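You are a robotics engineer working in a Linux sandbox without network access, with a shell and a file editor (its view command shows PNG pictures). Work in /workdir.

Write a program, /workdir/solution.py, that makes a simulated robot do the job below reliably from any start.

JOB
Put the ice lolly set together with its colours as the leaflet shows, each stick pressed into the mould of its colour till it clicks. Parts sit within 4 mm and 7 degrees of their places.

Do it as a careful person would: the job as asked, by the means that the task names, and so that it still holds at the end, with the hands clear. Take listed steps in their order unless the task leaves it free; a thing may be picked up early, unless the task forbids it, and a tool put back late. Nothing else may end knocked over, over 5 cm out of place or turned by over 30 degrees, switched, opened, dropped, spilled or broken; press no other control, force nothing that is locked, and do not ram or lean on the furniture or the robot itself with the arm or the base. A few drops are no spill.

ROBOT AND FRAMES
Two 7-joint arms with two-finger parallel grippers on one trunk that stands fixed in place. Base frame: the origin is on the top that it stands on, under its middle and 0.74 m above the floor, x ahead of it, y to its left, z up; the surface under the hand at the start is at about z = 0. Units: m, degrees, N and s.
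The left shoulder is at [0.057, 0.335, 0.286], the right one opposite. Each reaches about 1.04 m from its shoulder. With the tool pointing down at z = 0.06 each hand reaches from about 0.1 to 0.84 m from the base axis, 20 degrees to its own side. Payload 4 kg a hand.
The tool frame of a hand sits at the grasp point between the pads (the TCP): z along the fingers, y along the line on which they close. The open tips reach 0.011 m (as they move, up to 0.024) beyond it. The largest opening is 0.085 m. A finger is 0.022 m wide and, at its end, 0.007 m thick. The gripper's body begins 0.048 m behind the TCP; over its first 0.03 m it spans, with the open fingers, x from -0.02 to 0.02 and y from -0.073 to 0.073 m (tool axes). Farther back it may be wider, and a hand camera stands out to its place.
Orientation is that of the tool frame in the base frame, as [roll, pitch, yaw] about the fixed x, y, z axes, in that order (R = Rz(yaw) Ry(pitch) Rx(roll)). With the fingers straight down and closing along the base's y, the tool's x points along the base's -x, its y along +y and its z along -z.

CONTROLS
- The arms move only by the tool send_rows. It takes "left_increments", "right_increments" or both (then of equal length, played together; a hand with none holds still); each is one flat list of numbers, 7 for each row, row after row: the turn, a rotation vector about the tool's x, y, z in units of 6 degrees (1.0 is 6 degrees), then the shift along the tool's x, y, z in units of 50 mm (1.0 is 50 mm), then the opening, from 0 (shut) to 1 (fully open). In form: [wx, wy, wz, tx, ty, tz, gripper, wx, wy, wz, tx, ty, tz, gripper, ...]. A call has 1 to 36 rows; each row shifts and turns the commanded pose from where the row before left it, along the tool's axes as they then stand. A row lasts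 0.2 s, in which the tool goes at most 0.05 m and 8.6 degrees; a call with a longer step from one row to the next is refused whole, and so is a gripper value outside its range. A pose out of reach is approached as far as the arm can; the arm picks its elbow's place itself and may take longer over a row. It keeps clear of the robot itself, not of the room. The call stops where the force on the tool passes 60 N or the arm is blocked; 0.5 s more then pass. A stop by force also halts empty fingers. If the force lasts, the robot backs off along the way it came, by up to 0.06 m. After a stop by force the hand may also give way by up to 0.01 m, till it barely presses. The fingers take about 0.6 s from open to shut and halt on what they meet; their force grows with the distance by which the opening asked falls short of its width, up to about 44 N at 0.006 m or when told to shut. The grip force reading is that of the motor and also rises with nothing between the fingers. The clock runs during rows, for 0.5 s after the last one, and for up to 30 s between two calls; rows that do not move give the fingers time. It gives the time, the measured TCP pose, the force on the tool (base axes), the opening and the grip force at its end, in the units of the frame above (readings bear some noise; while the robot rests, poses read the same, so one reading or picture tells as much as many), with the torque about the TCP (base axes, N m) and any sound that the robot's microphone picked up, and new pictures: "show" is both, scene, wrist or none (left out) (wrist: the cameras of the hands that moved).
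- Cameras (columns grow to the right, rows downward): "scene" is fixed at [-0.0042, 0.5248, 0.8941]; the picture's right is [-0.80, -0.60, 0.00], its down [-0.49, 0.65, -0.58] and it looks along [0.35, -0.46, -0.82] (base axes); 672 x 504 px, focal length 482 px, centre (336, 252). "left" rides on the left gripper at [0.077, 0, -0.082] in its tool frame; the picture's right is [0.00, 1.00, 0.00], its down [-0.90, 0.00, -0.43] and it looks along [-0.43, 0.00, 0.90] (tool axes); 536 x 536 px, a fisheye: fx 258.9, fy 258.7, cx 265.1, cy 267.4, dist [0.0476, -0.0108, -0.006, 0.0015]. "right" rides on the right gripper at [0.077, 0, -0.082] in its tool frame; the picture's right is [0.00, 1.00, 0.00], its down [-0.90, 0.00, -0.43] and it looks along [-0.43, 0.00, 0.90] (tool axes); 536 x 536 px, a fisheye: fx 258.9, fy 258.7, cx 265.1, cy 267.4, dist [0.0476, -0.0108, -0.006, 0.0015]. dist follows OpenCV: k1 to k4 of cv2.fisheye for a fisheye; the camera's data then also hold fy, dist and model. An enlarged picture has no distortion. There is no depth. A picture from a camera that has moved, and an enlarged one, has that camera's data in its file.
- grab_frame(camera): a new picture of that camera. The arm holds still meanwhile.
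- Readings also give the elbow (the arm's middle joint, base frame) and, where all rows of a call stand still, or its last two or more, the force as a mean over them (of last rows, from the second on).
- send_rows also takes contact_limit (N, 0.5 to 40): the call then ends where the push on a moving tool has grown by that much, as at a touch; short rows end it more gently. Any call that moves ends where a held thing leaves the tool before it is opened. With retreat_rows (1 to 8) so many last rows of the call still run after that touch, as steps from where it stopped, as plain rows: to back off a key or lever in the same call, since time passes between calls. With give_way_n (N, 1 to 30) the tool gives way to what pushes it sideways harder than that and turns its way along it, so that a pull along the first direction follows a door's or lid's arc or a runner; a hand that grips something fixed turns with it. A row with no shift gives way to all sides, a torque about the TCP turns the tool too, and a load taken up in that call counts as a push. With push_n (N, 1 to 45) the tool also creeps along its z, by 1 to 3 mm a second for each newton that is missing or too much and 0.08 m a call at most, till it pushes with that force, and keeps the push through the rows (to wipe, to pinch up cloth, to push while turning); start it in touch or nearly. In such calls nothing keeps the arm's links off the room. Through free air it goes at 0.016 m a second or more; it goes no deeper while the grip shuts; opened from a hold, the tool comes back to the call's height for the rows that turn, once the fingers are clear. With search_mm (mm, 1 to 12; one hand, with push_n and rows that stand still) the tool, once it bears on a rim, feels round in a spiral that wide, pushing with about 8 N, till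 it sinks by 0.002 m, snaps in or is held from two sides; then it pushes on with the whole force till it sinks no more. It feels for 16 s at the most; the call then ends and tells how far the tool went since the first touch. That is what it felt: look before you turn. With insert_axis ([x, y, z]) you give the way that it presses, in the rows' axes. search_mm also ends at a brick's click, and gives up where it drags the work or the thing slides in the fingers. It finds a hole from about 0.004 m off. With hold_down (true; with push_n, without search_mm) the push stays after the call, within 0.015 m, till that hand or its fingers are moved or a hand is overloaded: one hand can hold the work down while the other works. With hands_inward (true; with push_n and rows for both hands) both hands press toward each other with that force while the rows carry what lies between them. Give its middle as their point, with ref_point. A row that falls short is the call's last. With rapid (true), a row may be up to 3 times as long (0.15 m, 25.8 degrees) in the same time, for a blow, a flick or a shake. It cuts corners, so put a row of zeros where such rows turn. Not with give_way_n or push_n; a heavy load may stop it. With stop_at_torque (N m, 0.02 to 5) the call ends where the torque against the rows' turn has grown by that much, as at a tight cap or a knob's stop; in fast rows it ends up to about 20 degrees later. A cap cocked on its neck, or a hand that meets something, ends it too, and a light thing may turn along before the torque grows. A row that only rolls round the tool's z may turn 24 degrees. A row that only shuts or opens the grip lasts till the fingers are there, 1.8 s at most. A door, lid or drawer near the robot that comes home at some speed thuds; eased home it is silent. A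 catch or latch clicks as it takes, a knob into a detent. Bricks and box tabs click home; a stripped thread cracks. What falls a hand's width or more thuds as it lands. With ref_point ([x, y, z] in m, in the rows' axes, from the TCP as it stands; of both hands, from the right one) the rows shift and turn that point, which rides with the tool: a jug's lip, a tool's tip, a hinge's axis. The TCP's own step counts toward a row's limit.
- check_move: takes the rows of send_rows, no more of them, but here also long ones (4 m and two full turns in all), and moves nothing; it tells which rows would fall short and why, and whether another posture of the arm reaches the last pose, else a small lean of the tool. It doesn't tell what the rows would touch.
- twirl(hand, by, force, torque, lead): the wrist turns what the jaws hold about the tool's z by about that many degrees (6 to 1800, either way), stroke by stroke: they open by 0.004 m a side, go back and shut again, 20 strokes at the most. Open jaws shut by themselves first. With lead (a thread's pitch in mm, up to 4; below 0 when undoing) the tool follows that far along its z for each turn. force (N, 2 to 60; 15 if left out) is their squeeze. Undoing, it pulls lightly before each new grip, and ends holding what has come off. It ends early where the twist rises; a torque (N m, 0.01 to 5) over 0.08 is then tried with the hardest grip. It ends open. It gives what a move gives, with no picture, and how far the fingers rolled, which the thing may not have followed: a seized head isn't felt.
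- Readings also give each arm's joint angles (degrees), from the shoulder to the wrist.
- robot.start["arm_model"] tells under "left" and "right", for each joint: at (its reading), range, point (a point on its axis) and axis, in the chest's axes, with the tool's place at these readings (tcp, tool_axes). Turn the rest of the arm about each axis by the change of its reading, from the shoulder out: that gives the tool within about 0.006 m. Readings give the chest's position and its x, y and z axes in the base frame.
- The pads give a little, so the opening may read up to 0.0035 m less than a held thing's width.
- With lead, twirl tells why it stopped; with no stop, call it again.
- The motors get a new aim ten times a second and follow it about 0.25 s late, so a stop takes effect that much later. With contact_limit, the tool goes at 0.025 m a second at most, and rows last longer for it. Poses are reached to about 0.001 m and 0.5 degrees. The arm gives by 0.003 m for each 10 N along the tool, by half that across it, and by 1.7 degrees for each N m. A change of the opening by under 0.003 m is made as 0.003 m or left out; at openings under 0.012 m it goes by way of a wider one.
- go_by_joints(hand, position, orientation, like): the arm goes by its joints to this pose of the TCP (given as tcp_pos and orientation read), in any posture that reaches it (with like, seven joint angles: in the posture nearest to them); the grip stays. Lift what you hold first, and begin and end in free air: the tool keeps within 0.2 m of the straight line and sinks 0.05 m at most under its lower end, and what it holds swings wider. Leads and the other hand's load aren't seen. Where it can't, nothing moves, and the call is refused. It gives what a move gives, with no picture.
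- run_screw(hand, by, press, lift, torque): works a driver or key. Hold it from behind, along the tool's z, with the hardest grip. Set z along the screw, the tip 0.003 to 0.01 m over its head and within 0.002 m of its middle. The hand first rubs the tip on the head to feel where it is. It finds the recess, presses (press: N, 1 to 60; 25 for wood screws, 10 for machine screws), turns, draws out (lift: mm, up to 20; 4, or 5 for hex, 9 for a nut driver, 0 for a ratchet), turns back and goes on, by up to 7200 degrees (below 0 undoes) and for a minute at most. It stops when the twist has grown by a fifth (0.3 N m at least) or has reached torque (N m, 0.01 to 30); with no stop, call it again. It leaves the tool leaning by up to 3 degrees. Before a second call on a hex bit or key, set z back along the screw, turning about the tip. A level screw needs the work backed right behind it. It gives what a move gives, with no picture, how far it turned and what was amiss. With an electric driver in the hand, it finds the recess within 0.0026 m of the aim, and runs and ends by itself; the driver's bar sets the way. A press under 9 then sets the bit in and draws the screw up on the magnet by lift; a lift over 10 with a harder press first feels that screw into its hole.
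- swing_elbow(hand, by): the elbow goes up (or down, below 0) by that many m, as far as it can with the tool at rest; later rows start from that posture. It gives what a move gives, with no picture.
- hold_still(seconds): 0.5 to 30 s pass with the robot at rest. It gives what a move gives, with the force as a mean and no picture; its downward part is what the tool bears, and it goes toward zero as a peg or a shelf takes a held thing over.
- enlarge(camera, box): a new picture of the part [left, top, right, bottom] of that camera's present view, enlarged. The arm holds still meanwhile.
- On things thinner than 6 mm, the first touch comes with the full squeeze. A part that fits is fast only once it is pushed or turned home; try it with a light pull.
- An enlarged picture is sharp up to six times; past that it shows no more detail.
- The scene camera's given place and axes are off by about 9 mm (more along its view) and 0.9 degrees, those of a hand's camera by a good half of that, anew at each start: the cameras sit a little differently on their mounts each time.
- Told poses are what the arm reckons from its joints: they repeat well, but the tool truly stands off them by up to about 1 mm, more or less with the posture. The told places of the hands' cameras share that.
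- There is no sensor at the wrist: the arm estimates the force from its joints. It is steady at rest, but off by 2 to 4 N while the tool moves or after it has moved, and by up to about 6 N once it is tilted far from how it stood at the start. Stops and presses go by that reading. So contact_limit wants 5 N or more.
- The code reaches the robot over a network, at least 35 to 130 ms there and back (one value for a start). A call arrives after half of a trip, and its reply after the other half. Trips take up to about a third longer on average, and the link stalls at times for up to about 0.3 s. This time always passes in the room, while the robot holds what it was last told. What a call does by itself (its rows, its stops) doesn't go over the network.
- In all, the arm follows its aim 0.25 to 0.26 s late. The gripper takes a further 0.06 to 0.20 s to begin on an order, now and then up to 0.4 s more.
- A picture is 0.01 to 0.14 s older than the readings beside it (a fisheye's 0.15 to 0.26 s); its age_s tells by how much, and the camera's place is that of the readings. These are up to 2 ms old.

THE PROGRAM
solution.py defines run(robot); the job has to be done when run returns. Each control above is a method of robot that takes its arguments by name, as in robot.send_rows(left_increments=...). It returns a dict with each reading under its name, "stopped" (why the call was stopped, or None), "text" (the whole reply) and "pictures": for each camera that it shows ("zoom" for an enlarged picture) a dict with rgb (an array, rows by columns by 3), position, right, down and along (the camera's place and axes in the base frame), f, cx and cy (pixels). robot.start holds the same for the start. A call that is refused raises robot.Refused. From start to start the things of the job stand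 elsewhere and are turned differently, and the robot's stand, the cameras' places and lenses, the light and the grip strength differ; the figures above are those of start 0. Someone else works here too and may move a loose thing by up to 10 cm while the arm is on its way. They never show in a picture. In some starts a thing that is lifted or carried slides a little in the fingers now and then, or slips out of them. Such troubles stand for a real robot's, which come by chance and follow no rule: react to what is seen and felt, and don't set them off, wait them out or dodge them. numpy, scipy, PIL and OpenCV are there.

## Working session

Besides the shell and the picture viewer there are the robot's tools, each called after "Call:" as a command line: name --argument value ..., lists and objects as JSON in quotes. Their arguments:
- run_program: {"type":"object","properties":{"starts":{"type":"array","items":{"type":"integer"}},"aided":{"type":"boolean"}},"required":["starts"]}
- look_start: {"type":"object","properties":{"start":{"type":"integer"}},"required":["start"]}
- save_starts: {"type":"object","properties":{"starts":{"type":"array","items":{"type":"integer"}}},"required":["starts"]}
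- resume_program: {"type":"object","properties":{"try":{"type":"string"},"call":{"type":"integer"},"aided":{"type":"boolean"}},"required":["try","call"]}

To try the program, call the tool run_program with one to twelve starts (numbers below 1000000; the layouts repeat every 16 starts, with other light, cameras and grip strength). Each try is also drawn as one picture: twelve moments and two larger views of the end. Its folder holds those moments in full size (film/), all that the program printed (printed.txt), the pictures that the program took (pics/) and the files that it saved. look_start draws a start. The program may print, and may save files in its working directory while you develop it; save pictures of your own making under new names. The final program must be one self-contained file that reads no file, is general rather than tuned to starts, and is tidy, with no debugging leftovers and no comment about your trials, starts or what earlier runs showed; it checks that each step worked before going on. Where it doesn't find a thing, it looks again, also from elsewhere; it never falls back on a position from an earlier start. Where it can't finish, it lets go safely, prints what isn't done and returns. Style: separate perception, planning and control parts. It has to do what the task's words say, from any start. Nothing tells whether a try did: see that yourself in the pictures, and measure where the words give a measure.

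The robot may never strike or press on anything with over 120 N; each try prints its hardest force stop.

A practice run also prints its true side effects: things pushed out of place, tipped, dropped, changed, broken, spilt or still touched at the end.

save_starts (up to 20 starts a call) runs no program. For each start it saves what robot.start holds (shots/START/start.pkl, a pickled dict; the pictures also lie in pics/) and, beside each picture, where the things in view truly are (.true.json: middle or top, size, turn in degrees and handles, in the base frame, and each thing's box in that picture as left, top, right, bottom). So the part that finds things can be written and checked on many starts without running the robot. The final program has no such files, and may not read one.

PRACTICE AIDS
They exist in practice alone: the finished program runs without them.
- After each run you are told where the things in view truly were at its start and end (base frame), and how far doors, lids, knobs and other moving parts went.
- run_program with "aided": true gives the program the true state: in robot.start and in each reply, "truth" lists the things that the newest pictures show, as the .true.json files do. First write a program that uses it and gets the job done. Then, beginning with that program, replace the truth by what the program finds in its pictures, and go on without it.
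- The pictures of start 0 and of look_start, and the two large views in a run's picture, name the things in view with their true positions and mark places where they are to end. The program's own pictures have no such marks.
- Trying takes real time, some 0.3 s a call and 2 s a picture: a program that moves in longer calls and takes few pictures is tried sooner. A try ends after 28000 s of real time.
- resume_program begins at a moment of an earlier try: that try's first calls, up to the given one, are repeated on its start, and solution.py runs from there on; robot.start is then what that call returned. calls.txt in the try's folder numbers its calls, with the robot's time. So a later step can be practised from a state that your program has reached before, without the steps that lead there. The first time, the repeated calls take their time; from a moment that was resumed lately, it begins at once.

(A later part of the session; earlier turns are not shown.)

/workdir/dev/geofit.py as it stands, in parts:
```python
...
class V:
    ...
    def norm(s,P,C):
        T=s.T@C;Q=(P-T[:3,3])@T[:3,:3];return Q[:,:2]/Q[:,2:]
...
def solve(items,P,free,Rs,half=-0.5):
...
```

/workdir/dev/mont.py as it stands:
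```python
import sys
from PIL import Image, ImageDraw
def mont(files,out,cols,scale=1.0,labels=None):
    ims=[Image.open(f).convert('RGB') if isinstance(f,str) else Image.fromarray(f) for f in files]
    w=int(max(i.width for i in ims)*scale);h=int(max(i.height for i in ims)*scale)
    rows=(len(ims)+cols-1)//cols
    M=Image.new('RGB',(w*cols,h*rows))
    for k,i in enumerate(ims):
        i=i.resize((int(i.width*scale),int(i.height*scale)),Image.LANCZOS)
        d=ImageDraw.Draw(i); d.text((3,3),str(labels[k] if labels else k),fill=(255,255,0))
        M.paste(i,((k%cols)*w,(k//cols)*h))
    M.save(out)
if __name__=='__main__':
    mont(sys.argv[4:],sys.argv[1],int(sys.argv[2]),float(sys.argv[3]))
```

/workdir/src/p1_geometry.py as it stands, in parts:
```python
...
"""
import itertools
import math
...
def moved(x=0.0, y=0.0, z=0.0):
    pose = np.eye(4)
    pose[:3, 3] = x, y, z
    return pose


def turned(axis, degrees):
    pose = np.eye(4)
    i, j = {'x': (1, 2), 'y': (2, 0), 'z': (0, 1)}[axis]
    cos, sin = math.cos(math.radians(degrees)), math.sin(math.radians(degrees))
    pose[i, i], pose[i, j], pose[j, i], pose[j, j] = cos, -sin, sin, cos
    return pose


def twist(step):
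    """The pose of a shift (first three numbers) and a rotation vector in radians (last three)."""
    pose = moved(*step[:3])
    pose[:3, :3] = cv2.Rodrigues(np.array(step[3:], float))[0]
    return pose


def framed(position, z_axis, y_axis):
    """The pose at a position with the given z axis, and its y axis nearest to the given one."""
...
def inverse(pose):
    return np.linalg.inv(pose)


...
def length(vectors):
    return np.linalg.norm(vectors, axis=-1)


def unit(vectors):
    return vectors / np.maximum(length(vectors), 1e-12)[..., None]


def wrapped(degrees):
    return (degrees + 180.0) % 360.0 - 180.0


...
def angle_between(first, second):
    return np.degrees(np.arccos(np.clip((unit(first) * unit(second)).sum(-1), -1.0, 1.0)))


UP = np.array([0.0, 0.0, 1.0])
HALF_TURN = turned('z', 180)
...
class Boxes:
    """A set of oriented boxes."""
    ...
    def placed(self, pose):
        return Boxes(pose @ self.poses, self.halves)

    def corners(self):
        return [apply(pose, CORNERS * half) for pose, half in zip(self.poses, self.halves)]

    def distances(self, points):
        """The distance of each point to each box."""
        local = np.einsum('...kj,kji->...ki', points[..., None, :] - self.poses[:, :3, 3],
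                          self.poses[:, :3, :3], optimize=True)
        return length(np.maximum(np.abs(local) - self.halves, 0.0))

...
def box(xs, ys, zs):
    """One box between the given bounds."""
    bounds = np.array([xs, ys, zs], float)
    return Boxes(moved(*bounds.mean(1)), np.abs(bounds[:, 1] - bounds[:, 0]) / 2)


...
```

View /workdir/runs/008_start2/film.png

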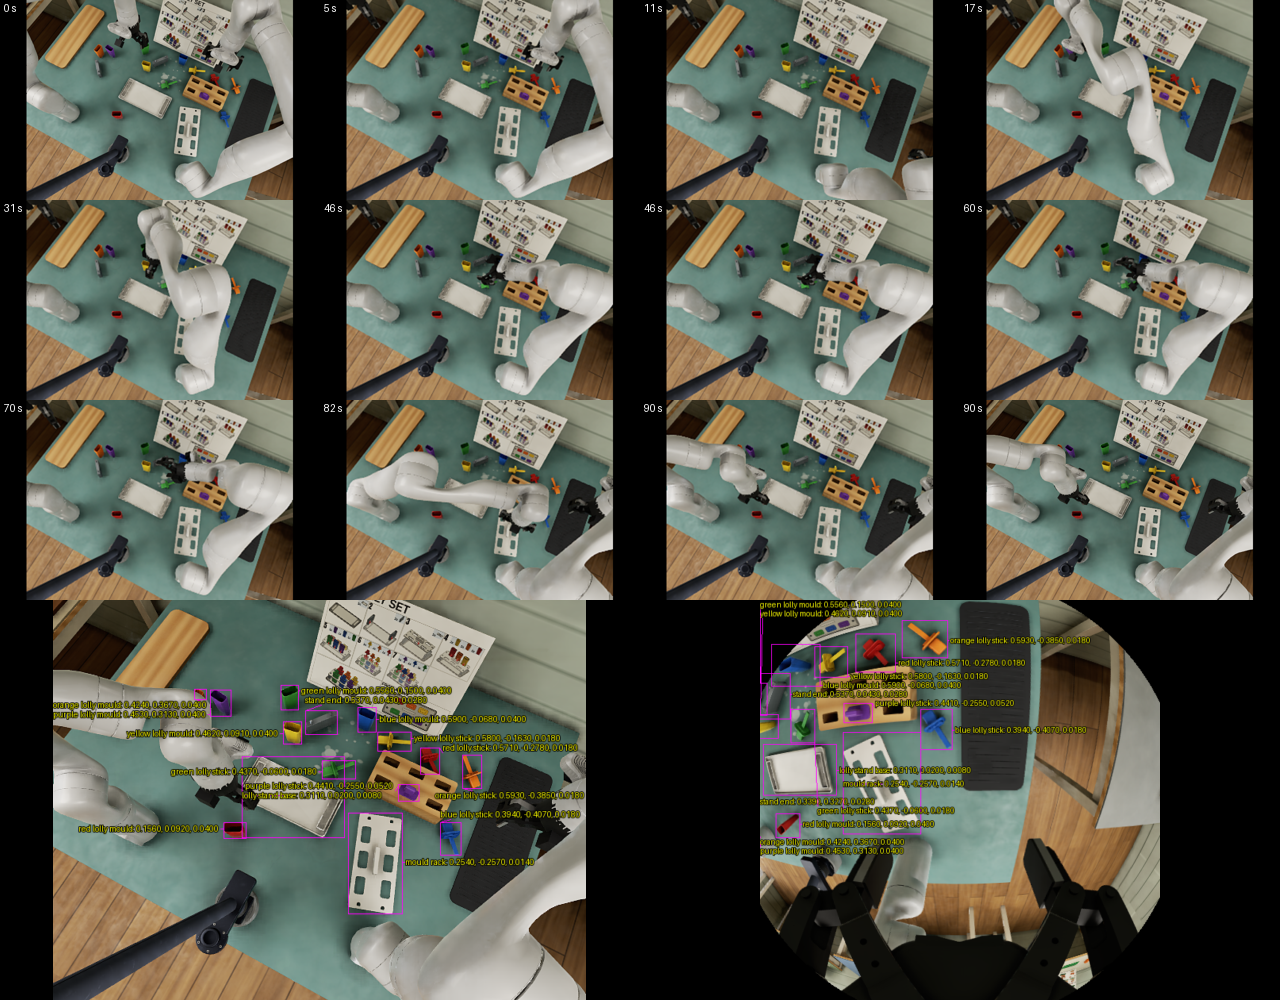

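```bash
cd /workdir
python3 -c "
import pickle,sys
sys.path.insert(0,'dev')
from mont import mont
S=pickle.load(open('runs/007_start2/shots_h.pkl','rb'))
print([(i,s['tag'],s['hand']) for i,s in enumerate(S)])
mont([s['pic']['rgb'] for s in S],'view/a.png',4,.7)"; ls runs/008_start2 runs/008_start2/film
```

```text
[(0, 'side', 'left'), (1, 'front', 'left'), (2, 'side', 'left'), (3, 'side', 'left'), (4, 'leaf', 'left'), (5, 'leaf', 'left'), (6, 'leaf', 'left'), (7, 'pre', 'right'), (8, 'held', 'right'), (9, 'hand', 'left'), (10, 'hand', 'right'), (11, 'hand', 'left'), (12, 'held', 'left'), (13, 'over', 'left'), (14, 'over', 'left'), (15, 'in', 'left'), (16, 'done', 'left')]
runs/008_start2:
calls.txt
film
film.png
pics
printed.txt
solution.py

runs/008_start2/film:
00_0s.png
01_5s.png
02_11s.png
03_17s.png
04_31s.png
05_46s.png
06_46s.png
07_60s.png
08_70s.png
09_82s.png
10_90s.png
11_90s.png
```

View /workdir/view/a.png

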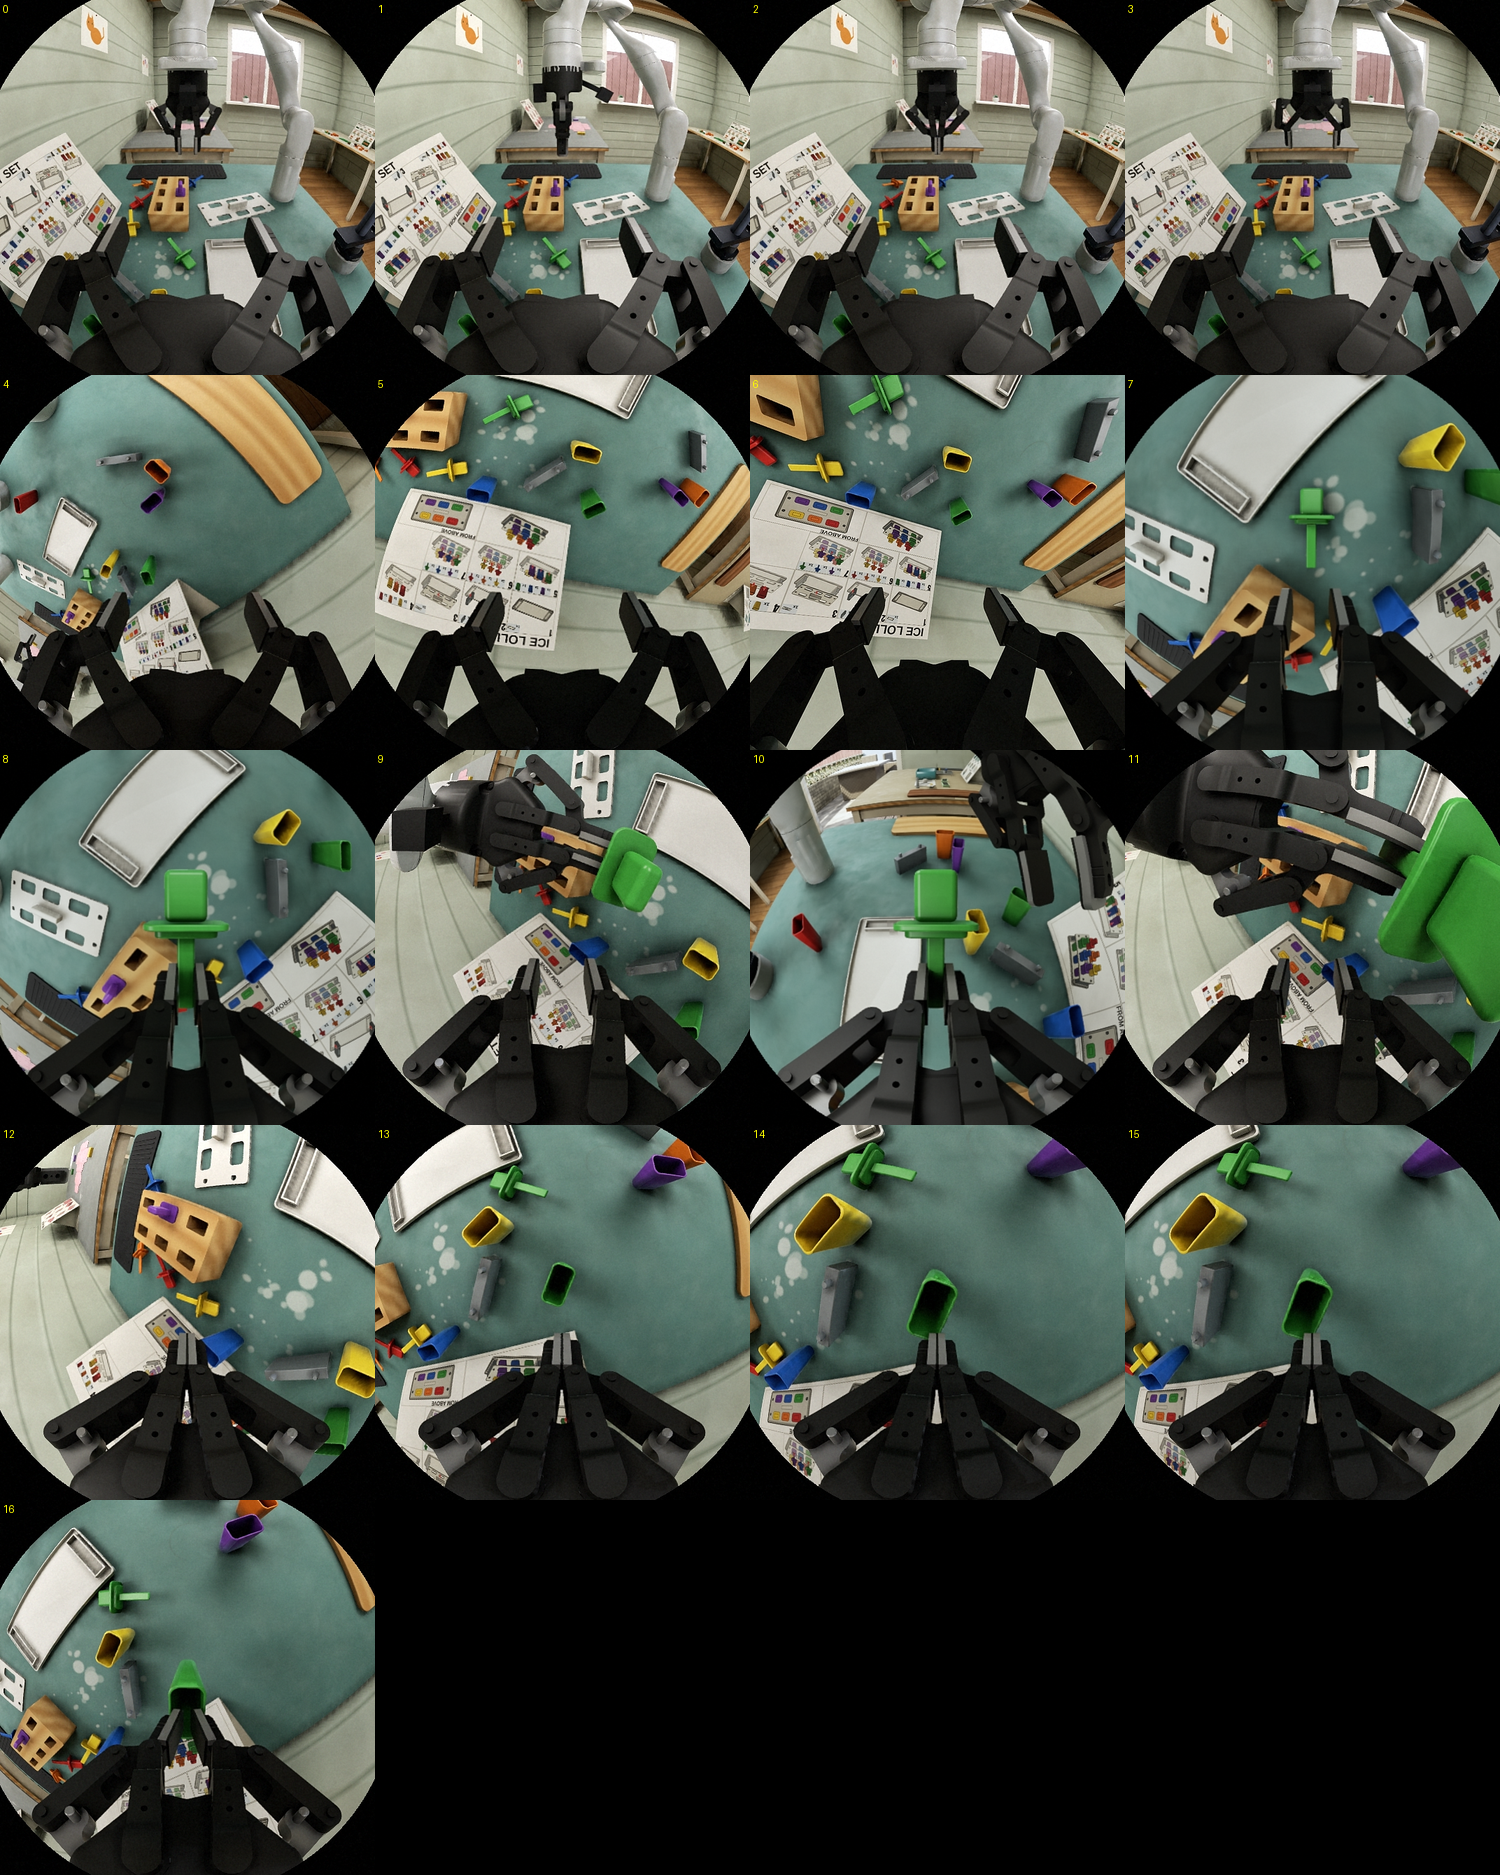

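```bash
cd /workdir; cat > /tmp/t1.py <<'EOF'
import pickle,numpy as np,cv2
S=pickle.load(open('runs/007_start2/shots_h.pkl','rb'))
def ray(i,uv):
    p=S[i]['pic'];K=np.array([[p['f'],0,p['cx']],[0,p['fy'],p['cy']],[0,0,1]])
    n=cv2.fisheye.undistortPoints(np.array([[uv]],float),K,np.array(p['dist']))[0,0]
    d=p['right']*n[0]+p['down']*n[1]+p['along'];return p['position'],d/np.linalg.norm(d)
def gr(r,z=0): return r[0]+r[1]*(z-r[0][2])/r[1][2]
def tri(*rs):
    A=sum(np.eye(3)-np.outer(d,d) for o,d in rs);b=sum((np.eye(3)-np.outer(d,d))@o for o,d in rs);return np.linalg.solve(A,b)
print(gr(ray(5,(54,161))),gr(ray(5,(280,213))),tri(ray(5,(54,161)),ray(0,(171,296))),tri(ray(5,(3,348)),ray(0,(94,190))))
print('wall',gr(ray(5,(400,311))),gr(ray(5,(290,300))),gr(ray(4,(500,195))),gr(ray(4,(330,325))), 'back foot',gr(ray(4,(312,328))))
EOF
python3 /tmp/t1.py; python3 -c "
import sys; sys.path.insert(0,'dev')
from mont import mont
mont([f'shots/{s}/pics/000_scene.png' for s in range(16)],'view/a.png',4,.72)"
```

```text
[ 0.64922204 -0.25309176  0.        ] [0.65144178 0.15468928 0.        ] [ 0.63902433 -0.24633911  0.00672683] [ 0.72050605 -0.19178806  0.28082385]
wall [ 8.52042049e-01  6.49854978e-01 -5.55111512e-17] [0.88336996 0.28172512 0.        ] [0.85557651 0.65849136 0.        ] [ 8.52398149e-01  1.83737043e-01 -5.55111512e-17] back foot [0.82791973 0.14804959 0.        ]
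```

View /workdir/view/a.png

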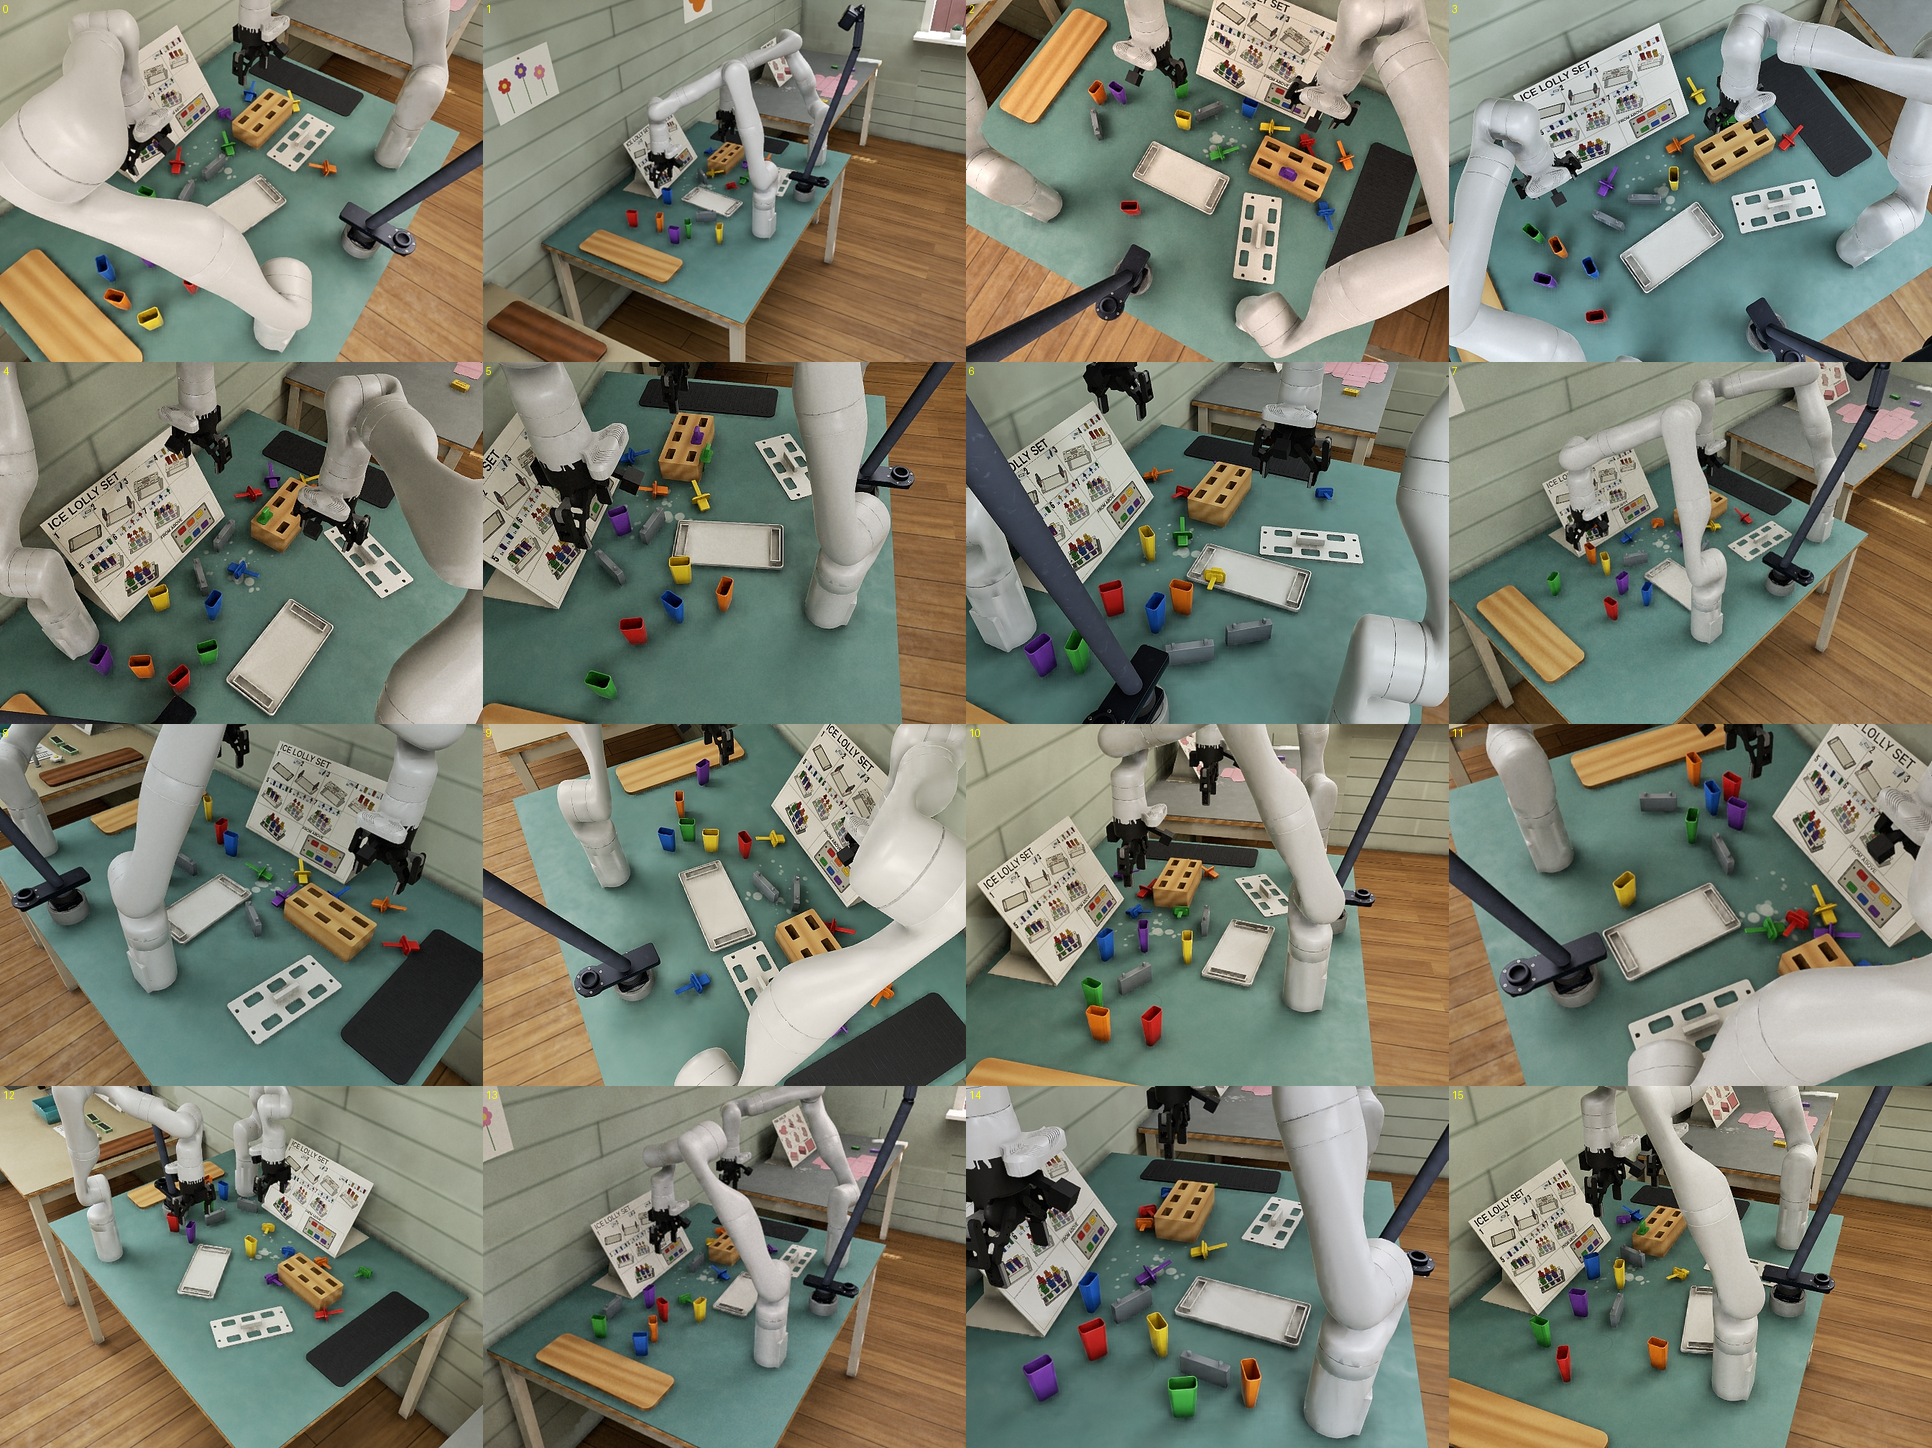

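```bash
cd /workdir; cat > src/p2_models.py <<'EOF'


# ======================================================================================
# Models of the parts and of the robot
# ======================================================================================

# Where a part can be pinched: the middle of the pads, the line on which they close, the width
# there, how far the finger tips may pass that middle, and how much less it is liked.
Pinch = namedtuple('Pinch', 'point axis width depths penalty')
X_AXIS, Y_AXIS, Z_AXIS = np.eye(3)


def ring(size_x, size_y, radius, z, x=0.0, y=0.0):
    """The outline of a level rounded rectangle, anticlockwise."""
    angles = np.radians(np.add.outer([0, 90, 180, 270], [0, 30, 60, 90]))
    sides = np.array([[1, 1], [-1, 1], [-1, -1], [1, -1]])
    centres = sides * [size_x / 2 - radius, size_y / 2 - radius] + [x, y]
    flat = centres[:, None] + radius * np.stack([np.cos(angles), np.sin(angles)], axis=-1)
    return np.column_stack([flat.reshape(-1, 2), np.full(16, z)])


def slab(size_x, size_y, radius, bottom, top, x=0.0, y=0.0):
    return np.vstack([ring(size_x, size_y, radius, z, x, y) for z in (bottom, top)])


def bounding(hulls):
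    return sum((box(*np.column_stack([hull.min(0), hull.max(0)])) for hull in hulls), Boxes())


class Kind:
    """The shape of a part: convex hulls, the rims of its openings, and how it can lie."""

    def __init__(self, name, hulls, core, cell, *, boxes=None, rims=(), rests=(np.eye(4),),
                 pinches=(), backing=Boxes()):
        self.name, self.hulls, self.rims, self.pinches = name, hulls, rims, pinches
        self.core, self.cell = np.array(core), cell
        self.solid = boxes or bounding(hulls)
        self.boxes = self.solid + backing
        self.points = np.vstack(hulls)
        self.radius = length(self.points - self.core).max()
        self.rests = [moved(z=-apply(rest, self.points)[:, 2].min()) @ rest for rest in rests]


END_X, PEG_Y, FLOOR_Z, END_HEIGHT = 0.112, 0.03, 0.005, 0.045
MOULD_X, MOULD_Y, MOULD_HEIGHT = 0.066, 0.033, 0.08

BASE = Kind(
    'base', [slab(.262, .128, .007, 0, .010)]
    + [slab(.0232, .0972, .0003, FLOOR_Z, .015, x) for x in (-END_X, END_X)], (0, 0, .005), .008,
    rims=[ring(.0172, .0912, .0003, .015, x) for x in (-END_X, END_X)])

END = Kind(
    'end', [slab(.016, .09, .0005, 0, END_HEIGHT)]
    + [np.vstack([slab(.008, .008, .004, END_HEIGHT, .053, 0, y),
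                  ring(.0055, .0055, .00275, .056, 0, y)]) for y in (-PEG_Y, PEG_Y)],
    (0, 0, .03), .004, rests=[np.eye(4), turned('y', 90), turned('x', 90)],
    pinches=[Pinch((0, 0, .033), X_AXIS, .016, [.011], 0)]
    + [Pinch((0, y, .033), X_AXIS, .016, [.011], 1.5) for y in (-.03, .03)]
    + [Pinch((0, y, .0225), Z_AXIS, END_HEIGHT, [.005], 1) for y in (-.011, .011)])

RACK = Kind(
    'rack', [slab(.246, .112, .0055, 0, .004), slab(.07, .012, .002, .004, .027)],
    (0, 0, .004), .006,
    boxes=sum((box((-.123, .123), ys, (0, .004))
               for ys in ((-.056, -.0455), (-.0205, .0205), (.0455, .056))), Boxes())
    + sum((box(xs, (-.056, .056), (0, .004)) for xs in
           ((-.123, -.0885), (-.0435, -.0225), (.0225, .0435), (.0885, .123))), Boxes())
    + box((-.035, .035), (-.006, .006), (0, .027)),
    pinches=[Pinch((0, 0, .018), Y_AXIS, .012, [.010], 0)])

MOULD = Kind(
    'mould', [np.vstack([ring(.038, .018, .006, 0), ring(.046, .026, .007, MOULD_HEIGHT)])],
    (0, 0, .06), .004, rims=[ring(.042, .022, .005, MOULD_HEIGHT)],
    boxes=box((-.023, .023), (-.013, .013), (.04, .08)) + box((-.021, .021), (-.011, .011), (0, .04)),
    rests=[np.eye(4), turned('x', 87), turned('y', 87), turned('x', 180)],
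    pinches=[Pinch((0, 0, .069), Y_AXIS, .0255, [.008], 0),
             Pinch((0, 0, .069), X_AXIS, .0455, [.008], .5),
             Pinch((0, 0, .018), Y_AXIS, .021, [.008], 1),
             Pinch((0, 0, .018), X_AXIS, .041, [.007], 1)])

STICK = Kind(
    'stick', [np.vstack([slab(.026, .012, .0037, .004, .0335), ring(.022, .008, .002, .036)]),
              slab(.05, .03, .007, 0, .004), slab(.039, .019, .006, -.005, .001),
              slab(.011, .004, .001, -.056, 0)], (0, 0, .012), .004,
    rests=[turned('x', 106), turned('x', 77), turned('y', 110), turned('y', 71), np.eye(4),
           turned('x', 180)],
    pinches=[Pinch((0, 0, .020), Y_AXIS, .012, [.012], 0),
             Pinch((0, 0, .022), X_AXIS, .026, [.010], 1),
             Pinch((0, 0, -.036), X_AXIS, .011, [.009, .004], 0),
             Pinch((0, 0, -.036), Y_AXIS, .004, [.009, .004], 1),
             Pinch((0, 0, -.003), X_AXIS, .05, [.008], 1.5)])

BLOCK = Kind('draining block', [slab(.2, .115, .004, 0, .062)], (0, 0, .05), .008)

# The leaflet's frame: at the middle of its lower edge, x to the reader's right, y away from them.
# It is a tent card with its back to the wall.
LEAFLET_WIDTH, LEAFLET_LENGTH, LEAFLET_LEAN = 0.40, 0.283, turned('x', -19)
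LEAFLET_FACE = box((-LEAFLET_WIDTH / 2, LEAFLET_WIDTH / 2), (0, .002), (0, LEAFLET_LENGTH))
LEAFLET = Kind(
    'leaflet', LEAFLET_FACE.placed(LEAFLET_LEAN).corners(), apply(LEAFLET_LEAN, (0, 0, .04)), .016,
    boxes=LEAFLET_FACE.placed(LEAFLET_LEAN),
    backing=box((-.2, .2), (0, .1), (0, LEAFLET_LENGTH)).placed(LEAFLET_LEAN)
    + box((-.2, .2), (.09, .2), (0, .2)) + box((-2, 2), (.21, 1), (0, 2)))

# The arms' columns and the mast between them.
STAND = (box((.01, .11), (.28, .38), (0, .33)) + box((.01, .11), (-.38, -.28), (0, .33))
         + box((-.13, .05), (-.05, .05), (0, .16))
         + box((-.025, .025), (-.025, .025), (0, 1.2)).placed(moved(-.08, 0, .14) @ turned('y', -7)))
CAMERA_PLACE = np.array([0.077, 0.0, -0.082])
WIDEST = 0.085


def finger_reach(width):
    """How far the finger tips stand beyond the TCP at an opening."""
    return math.sqrt(.05715 ** 2 - (width / 2 - .0049) ** 2) - .0329


def gripper(width):
    """The hand with its cameras, in the tool frame."""
    tip, half = finger_reach(width), width / 2
    finger = (box((-.011, .011), (half, half + .007), (tip - .038, tip))
              + box((-.011, .011), (half + .005, half + .013), (tip - .038, tip - .006))
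              + box((-.016, .016), (half, half + .033), (tip - .058, tip - .038))
              + box((-.019, .019), (.01, .062 + .14 * width), (-.1, tip - .056)))
    return (finger + finger.placed(HALF_TURN) + box((-.02, .02), (-.042, .042), (-.1, -.048))
            + box((-.043, .043), (-.043, .043), (-.17, -.1))
            + box((.04, .1), (-.016, .016), (-.118, -.08))
            + box((-.056, -.03), (-.02, .02), (-.12, -.083))
            + box((0, .082), (-.046, .046), (-.168, -.14)))


class Thing:
    """A thing in the room: its pose is None until it has been found."""

    def __init__(self, kind, colour, name=None):
        self.kind, self.colour, self.name = kind, colour, name or f'{colour} {kind.name}'
        self.pose = None

    def boxes(self):
        return Boxes() if self.pose is None else self.kind.boxes.placed(self.pose)


def boxes_of(things):
    return sum((thing.boxes() for thing in things), Boxes())


class Trouble(Exception):
    """A step that did not work out."""
EOF
cat > src/p3_perception.py <<'EOF'


# ======================================================================================
# Perception
# ======================================================================================

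COLOURS = ('red', 'orange', 'yellow', 'green', 'blue', 'purple')
LABELS = ('table', 'dark', 'grey', 'white', 'wood') + COLOURS
TABLE_RGB = np.array([85.0, 115.0, 108.0])
# For each label: its hues and its least strength, once the picture is balanced on the table top.
HUES = {'table': (150, 230, .045), 'wood': (38, 85, .09), 'red': (-15, 38, .15),
        'orange': (38, 63, .30), 'yellow': (68, 115, .19), 'green': (115, 166, .16),
        'blue': (222, 280, .15), 'purple': (280, 345, .10)}
# What else a surface of each colour may look like, in shade or in glare.
LOOKALIKES = {'white': {'grey': .5}, 'grey': {'white': .1}, 'wood': {'orange': .6, 'yellow': .3},
              'red': {'orange': .1}, 'orange': {'red': .3, 'wood': .2, 'yellow': .1},
              'yellow': {'orange': .2, 'wood': .3}}
OTHER_THING = -0.4


def labelled(image):
    """The label of each pixel."""
    hue, saturation, value = cv2.split(cv2.cvtColor(image / 255, cv2.COLOR_RGB2HSV))
    table = (hue > 130) & (hue < 205) & (saturation > .12) & (saturation < .55) & (value > .15)
    if table.sum() > 2000:
        image = image * (TABLE_RGB / np.median(image[table], axis=0)).astype(np.float32)
    red, green, blue = cv2.split(image)
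    total = red + green + blue + 15
    a, b = (red - green) / total, ((red + green) / 2 - blue) / total
    hue, strength = np.degrees(np.arctan2(b, a)), np.hypot(a, b)
    labels = np.where(total > 480, LABELS.index('white'), LABELS.index('grey')).astype(np.uint8)
    for name, (first, last, least) in HUES.items():
        labels[((hue - first) % 360 < last - first) & (strength > least)] = LABELS.index(name)
    labels[(total < 75) | (total < 130) & (labels <= LABELS.index('grey'))] = LABELS.index('dark')
    return labels


def likeness(colour):
    """How much each label speaks for a colour, from -1 to 1."""
    known = {'table': -1.0, 'dark': 0.0, **LOOKALIKES.get(colour, {}), colour: 1.0}
    return np.array([known.get(label, OTHER_THING) for label in LABELS], np.float32)


class Mount:
    """Where a hand's camera truly sits, relative to its told place."""

    SPREAD = np.array([.006] * 3 + [math.radians(.6)] * 3)

    def __init__(self):
        self.error = np.zeros(6)


class View:
    """One picture, with its camera and with the robot's own parts that may be in the way."""

    def __init__(self, picture, mount, blockers):
        self.told = framed(picture['position'], picture['along'], np.array(picture['down']))
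        self.focus = np.array([picture['f'], picture.get('fy', picture['f'])])
        self.centre = np.array([picture['cx'], picture['cy']]) - 0.5
        self.distortion = picture.get('dist')
        self.mount, self.blockers = mount, blockers
        self.image = cv2.GaussianBlur(picture['rgb'].astype(np.float32), (0, 0), 0.7)
        self.labels = labelled(self.image)

    @property
    def pose(self):
        return self.told @ twist(self.mount.error)

    def pixels(self, points):
        local = apply(inverse(self.pose), points)
        off_axis = np.maximum(length(local[..., :2]), 1e-9)
        angle = np.minimum(np.arctan2(off_axis, local[..., 2]), 1.5)
        if self.distortion is None:
            radius = np.tan(angle)
        else:
            radius = angle * np.polyval([*self.distortion[::-1], 1.0], angle ** 2)
        return local[..., :2] * (radius / off_axis)[..., None] * self.focus + self.centre

    def framing(self, pixels, border=0):
        return ((pixels > border) & (pixels < np.array(self.labels.shape[::-1]) - 1 - border)).all(-1)

    def labels_at(self, points):
        pixels = self.pixels(points)
        inside = self.framing(pixels)
        columns, rows = np.rint(pixels * inside[:, None]).astype(int).T
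        return np.where(inside, self.labels[rows, columns], LABELS.index('dark'))

    def hidden(self, points, others):
        """Which points lie behind the robot or behind the other boxes."""
        boxes = self.blockers + others
        axes, eye = boxes.poses[:, :3, :3], self.pose[:3, 3]
        start = np.einsum('kj,kji->ki', eye - boxes.poses[:, :3, 3], axes)
        rays = np.einsum('nj,kji->nki', points - eye, axes, optimize=True) + 1e-12
        middle, half = -start / rays, boxes.halves / np.abs(rays)
        enter, leave = (middle - half).max(-1), (middle + half).min(-1)
        short = 1 - .006 / length(points - eye)[:, None]
        return ((enter > 0) & (enter < leave) & (enter < short)).any(1)


def evidence(views, colour, points):
    """How much the views agree that there is that colour at the points, from -1 to 1."""
    votes, weights = 0.0, 1e-9
    for view in views:
        labels = view.labels_at(points)
        weight = np.where(labels == LABELS.index('dark'), .15, 1.0) / length(points - view.pose[:3, 3]) ** 2
        votes, weights = votes + weight * likeness(colour)[labels], weights + weight
    return votes / weights


@functools.cache
def probes(kind, rest):
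    """Points in a resting part and points beside it, relative to its core."""
    pose = kind.rests[rest]
    solid, random = kind.solid.placed(pose), np.random.default_rng(0)
    faces = solid.halves.prod(1) / solid.halves.min(1)
    chosen = random.choice(len(faces), 300, p=faces / faces.sum())
    local = random.uniform(-1, 1, (300, 3)) * np.maximum(solid.halves[chosen] - .002, 0)
    inner = np.einsum('nij,nj->ni', solid.poses[chosen, :3, :3], local) + solid.poses[chosen, :3, 3]
    ways = np.column_stack([unit(random.normal(size=(3000, 2))), np.zeros(3000)])
    outer = np.tile(inner, (10, 1)) + ways * random.uniform(1, 5, (3000, 1)) * kind.cell
    plumb = outer[:, None] * [1, 1, 0] + np.linspace(0, inner[:, 2].max(), 30)[:, None] * UP
    gaps = solid.distances(plumb).min((1, 2))
    outer = outer[(gaps > kind.cell) & (gaps < 3 * kind.cell)]
    core = apply(pose, kind.core)
    return inner[:90] - core, outer[:90] - core


class Volume:
    """Evidence for a colour on a grid of cells, worked out only where it is asked for."""

    def __init__(self, views, colour, cell, centre, radius, taken):
        self.views, self.colour, self.cell, self.taken = views, colour, cell, taken
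        self.half = int(radius / cell) + 2
        self.shape = (2 * self.half + 1, 2 * self.half + 1, int(min(80 * cell, .45) / cell))
        self.strides = np.array([self.shape[1] * self.shape[2], self.shape[2], 1])
        self.corner = np.array([centre[0] - self.half * cell, centre[1] - self.half * cell, -cell])
        self.values = np.full(math.prod(self.shape), np.nan, np.float32)

    def steps(self, offsets):
        return np.rint(offsets / self.cell).astype(int) @ self.strides

    def points(self, cells):
        return self.corner + np.stack(np.unravel_index(cells, self.shape), axis=-1) * self.cell

    def __getitem__(self, cells):
        new = np.unique(cells[np.isnan(self.values[cells])])
        if len(new):
            points = self.points(new)
            values = evidence(self.views, self.colour, points)
            likely = np.flatnonzero(values > 0)
            for chunk in np.array_split(likely, len(likely) // 5000 + 1):
                gaps = self.taken.distances(points[chunk]).min(1, initial=1.0)
                values[chunk[gaps < .8 * self.cell]] = OTHER_THING
            self.values[new] = values
        return self.values[cells]


def guesses(views, thing, centre, radius, taken, levels=(0.0,)):
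    """Resting poses within a radius at which the thing's colour fills its shape, best first."""
    kind = thing.kind
    volume = Volume(views, thing.colour, kind.cell, centre, radius + kind.radius + 6 * kind.cell, taken)
    span = np.arange(-radius, radius, kind.cell)
    floor = np.stack(np.meshgrid(span + centre[0], span + centre[1], [0.0]), axis=-1).reshape(-1, 3)
    floor = floor[length(floor[:, :2] - centre[:2]) < radius]
    found = []
    for (number, rest), level in itertools.product(enumerate(kind.rests), levels):
        core = apply(rest, kind.core)
        anchors = volume.steps(floor + (core[2] + level) * UP - volume.corner)
        strength = volume[anchors]
        anchors = anchors[np.argsort(-strength)[:min((strength > .2).sum(), 4000)]]
        if not len(anchors):
            continue
        inner, outer = probes(kind, number)
        yaws = np.arange(0, 360, min(12.0, math.degrees(1.2 * kind.cell / kind.radius)))
        scores = np.array([
            volume[anchors[:, None] + volume.steps(apply(turned('z', yaw), inner))].mean(1)
            - .6 * volume[anchors[:, None] + volume.steps(apply(turned('z', yaw), outer))].mean(1)
            for yaw in yaws])
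        places = volume.points(anchors)
        for _ in range(3):
            at_yaw, at_place = np.unravel_index(scores.argmax(), scores.shape)
            pose = moved(*places[at_place, :2], level) @ turned('z', yaws[at_yaw]) @ moved(*-core[:2]) @ rest
            found.append((scores[at_yaw, at_place] - .03 * min(number, 2), pose))
            scores[np.ix_(np.abs(wrapped(yaws - yaws[at_yaw])) < 35,
                          length(places - places[at_place]) < kind.radius)] = -2
    found.sort(key=lambda guess: -guess[0])
    return [pose for score, pose in found if score > max(.35, found[0][0] - .35)]


def outline(view, kind, pose, spacing):
    """Points along the edges that a part shows in a view, and the edges' directions."""
    eye = view.pose[:3, 3]
    facing = inverse(framed(eye, apply(pose, kind.points.mean(0)) - eye, view.pose[:3, 1]))

    def flat(points):
        local = apply(facing, points)
        return local[:, :2] / np.maximum(local[:, 2:], .01)

    def along(loop):
        edges = np.roll(loop, -1, axis=0) - loop
        shown = np.radians(angle_between(loop - eye, loop + edges - eye)) * view.focus[0]
        marks = np.arange(spacing / 2, shown.sum(), spacing)
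        edge = np.searchsorted(np.cumsum(shown), marks)
        share = 1 - (np.cumsum(shown)[edge] - marks) / shown[edge]
        return np.hstack([loop[edge] + share[:, None] * edges[edge], unit(edges[edge])])

    hulls = [apply(pose, hull) for hull in kind.hulls]
    loops = [hull[cv2.convexHull(flat(hull).astype(np.float32), returnPoints=False)[:, 0]]
             for hull in hulls]
    samples = []
    for loop in loops:
        found = along(loop)
        for other in (flat(other) for other in loops if other is not loop):
            inward = unit(np.roll(other, -1, axis=0) - other)[:, ::-1] * [-1, 1]
            depth = flat(found[:, :3]) @ inward.T - (other * inward).sum(1)
            found = found[depth.min(1) < -1.0 / view.focus[0]]
        samples.append(found)
    for rim in (apply(pose, rim) for rim in kind.rims):
        if angle_between(eye - rim.mean(0), pose[:3, 2]) < 60:
            samples.append(along(rim))
    return np.hsplit(np.vstack(samples), 2)


def edge_offsets(view, colour, pixels, normals, reach):
    """How far along each normal the likeliest edge of a colour lies; NaN where there is none."""
    steps = np.arange(-reach - 2, reach + 2.1, .5)
    grid = (pixels[:, None] + normals[:, None] * steps[:, None]).astype(np.float32)
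    shades = cv2.remap(view.image, grid, None, cv2.INTER_CUBIC)
    own = cv2.remap(likeness(colour)[view.labels], grid, None, cv2.INTER_LINEAR)
    slope = length(shades[:, 2:] - shades[:, :-2])
    before, here, after = slope[:, 2:-4], slope[:, 3:-3], slope[:, 4:-2]
    inside, outside = own[:, :-8], own[:, 8:]
    merit = np.sqrt(here) * (1 + np.clip(inside - outside, 0, 2)) * (1.1 + inside)
    merit *= (here >= before) & (here >= after) & (here > 3)
    merit *= np.exp(-.5 * (steps[4:-4] / (.7 * reach)) ** 2)
    best = np.arange(len(pixels)), merit.argmax(1)
    bend = np.minimum(before[best] - 2 * here[best] + after[best], -1e-6)
    offsets = steps[4:-4][best[1]] + .25 * np.clip((before[best] - after[best]) / bend, -2, 2)
    return np.where(merit[best] > 0, offsets, np.nan)


# How far a part may be from where it is expected: along and about the axes that come with it.
RESTING = np.array([.03, .03, .0001, *np.radians([.03, .03, 20])])
LOOSE = np.array([.03, .03, .01, *np.radians([10, 10, 20])])
PINCHED = np.array([.003, .0002, .003, *np.radians([.3, 4, .3])])


class Fit:
    """A thing's pose while and after its edges are matched with views."""

    def __init__(self, thing, pose, views, others, spread=RESTING, axes=np.eye(4)):
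        self.thing, self.views, self.others, self.spread = thing, views, others, spread
        self.pivot = moved(*apply(pose, thing.kind.core))
        self.pivot[:3, :3] = axes[:3, :3]
        self.from_pivot = inverse(self.pivot) @ pose
        self.shift = np.zeros(6)
        self.misses = np.zeros(0)

    @property
    def pose(self):
        return self.pivot @ twist(self.shift) @ self.from_pivot

    def match(self, view, reach):
        """The offsets to the view's edges, and how they change with the thing and the camera."""
        points, ways = outline(view, self.thing.kind, self.pose, max(3.0, reach / 2))
        shown = view.framing(view.pixels(points), 6) & ~view.hidden(points, self.others)
        shown &= angle_between(points - view.pose[:3, 3], view.pose[:3, 2]) < 60
        points, ways = points[shown], ways[shown]
        if not len(points):
            return np.zeros(0), np.zeros((0, 6)), np.zeros((0, 6))
        pixels = view.pixels(points)
        gradients = (view.pixels(points[:, None] + 1e-5 * np.eye(3)) - pixels[:, None]) / 1e-5
        normals = unit(np.einsum('ni,nij->nj', ways, gradients))[:, ::-1] * [1, -1]
        pull = np.einsum('nij,nj->ni', gradients, normals)

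        def leverage(frame):
            return np.hstack([pull @ frame[:3, :3], np.cross(points - frame[:3, 3], pull) @ frame[:3, :3]])

        return (edge_offsets(view, self.thing.colour, pixels, normals, reach),
                leverage(self.pivot @ moved(*self.shift[:3])), -leverage(view.pose))

    @functools.cached_property
    def quality(self):
        """From 0 to 1: the share of edges that match times the share of the body in its colour."""
        kind = self.thing.kind
        inner = apply(self.pose @ inverse(kind.rests[0]), probes(kind, 0)[0] + apply(kind.rests[0], kind.core))
        labels = np.concatenate([view.labels_at(inner)[~view.hidden(inner, self.others)]
                                 for view in self.views])
        labels = labels[labels != LABELS.index('dark')]
        if len(self.misses) < 20 or len(labels) < 10:
            return 0.0
        return np.mean(np.abs(self.misses) < 1.2) * np.mean(likeness(self.thing.colour)[labels] > 0)


def adjust(fits, reaches=(10, 6, 4, 3, 2), mounts=()):
    """Moves the fits, and the given camera mounts with them, until the edges match."""
    spread = np.concatenate([fit.spread for fit in fits] + [mount.SPREAD for mount in mounts])
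    for reach in reaches:
        offsets, rows = [], []
        for number, fit in enumerate(fits):
            matches = [fit.match(view, reach) for view in fit.views]
            fit.misses = np.concatenate([match[0] for match in matches])
            offsets.append(fit.misses)
            for view, (_, by_thing, by_camera) in zip(fit.views, matches):
                row = np.zeros((len(by_thing), len(fits) + len(mounts), 6))
                row[:, number] = by_thing
                if view.mount in mounts:
                    row[:, len(fits) + mounts.index(view.mount)] = by_camera
                rows.append(row.reshape(len(row), len(spread)))
        offsets, rows = np.concatenate(offsets), np.vstack(rows) * spread
        offsets, rows = offsets[~np.isnan(offsets)], rows[~np.isnan(offsets)]
        so_far = np.concatenate([fit.shift for fit in fits] + [mount.error for mount in mounts]) / spread
        step, noise = np.zeros(len(spread)), max(1.0, reach / 2)
        for scale in (1.5, 1, .7, .5, .5):
            weighted = rows.T / (noise ** 2 + ((offsets - rows @ step) / scale) ** 2)
            step = np.linalg.solve(weighted @ rows + np.eye(len(step)), weighted @ offsets - so_far)
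        values = ((so_far + step) * spread).reshape(-1, 6)
        for fit, value in zip(fits, values):
            fit.shift = value
        for mount, value in zip(mounts, values[len(fits):]):
            mount.error = value
EOF
sed -i 's/^import itertools/import functools\nimport itertools/' src/p1_geometry.py
cat > dev/lib.py <<'EOF'
import glob,pickle,json,sys,time
sys.path.insert(0,'/workdir/dev')
from mont import mont
for f in sorted(glob.glob('/workdir/src/p*.py')): exec(compile(open(f).read(),f,'exec'))
def tool(r,h):
    T=moved(*r[h+'_tcp_pos']);T[:3,:3]=Rotation.from_euler('xyz',r[h+'_orientation'],degrees=True).as_matrix();return T
PAL=np.array([[60,110,105],[0,0,0],[128,128,128],[255,255,255],[190,150,100],[255,0,0],[255,130,0],[255,255,0],[0,220,0],[0,60,255],[170,0,220]],np.uint8)
def draw(view,fits,scale=1,crop=None):
    im=cv2.resize(np.clip(view.image,0,255).astype(np.uint8),None,fx=scale,fy=scale,interpolation=cv2.INTER_CUBIC)
    for f in fits:
        p,w=outline(view,f.thing.kind,f.pose,3)
        if not len(p): continue
        hid=view.hidden(p,f.others)
        for q,h in zip(view.pixels(p),hid):
            if view.framing(q): cv2.circle(im,tuple(int(z) for z in ((q+.5)*scale-.5)*16),10+2*scale,(0,255,255) if h else (255,0,255),-1,cv2.LINE_AA,4)
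    return im
KINDS={'base':BASE,'end':END,'rack':RACK,'mould':MOULD,'stick':STICK}
CENTRE={'base':.0075,'end':.028,'rack':.0135,'mould':.04,'stick':-.010}
def true_pose(t):
    k=t['name'].split()[-1]
    return moved(*t['centre'])@turned('z',t['yaw'])@turned('x',t['tilt'])@moved(z=-CENTRE[k])
def truths(s):
    out={}
    for c in ('scene','left','right'):
        for t in json.load(open(f'/workdir/shots/{s%16}/pics/000_{c}.true.json'))['things']: out[(t['name'],tuple(t['centre']))]=t
    return list(out.values())
EOF
cat > /tmp/t2.py <<'EOF'
import sys; sys.path.insert(0,'/workdir/dev')
from lib import *
ims=[]
for s in (0,2,4,5,8,13):
    r=pickle.load(open(f'shots/{s}/start.pkl','rb'))
    for h in ('left','right'):
        v=View(r['pictures'][h],Mount(),Boxes());ims.append(PAL[v.labels])
mont(ims,'view/a.png',4,.9)
EOF
python3 /tmp/t2.py
```

```text
(no output)
```

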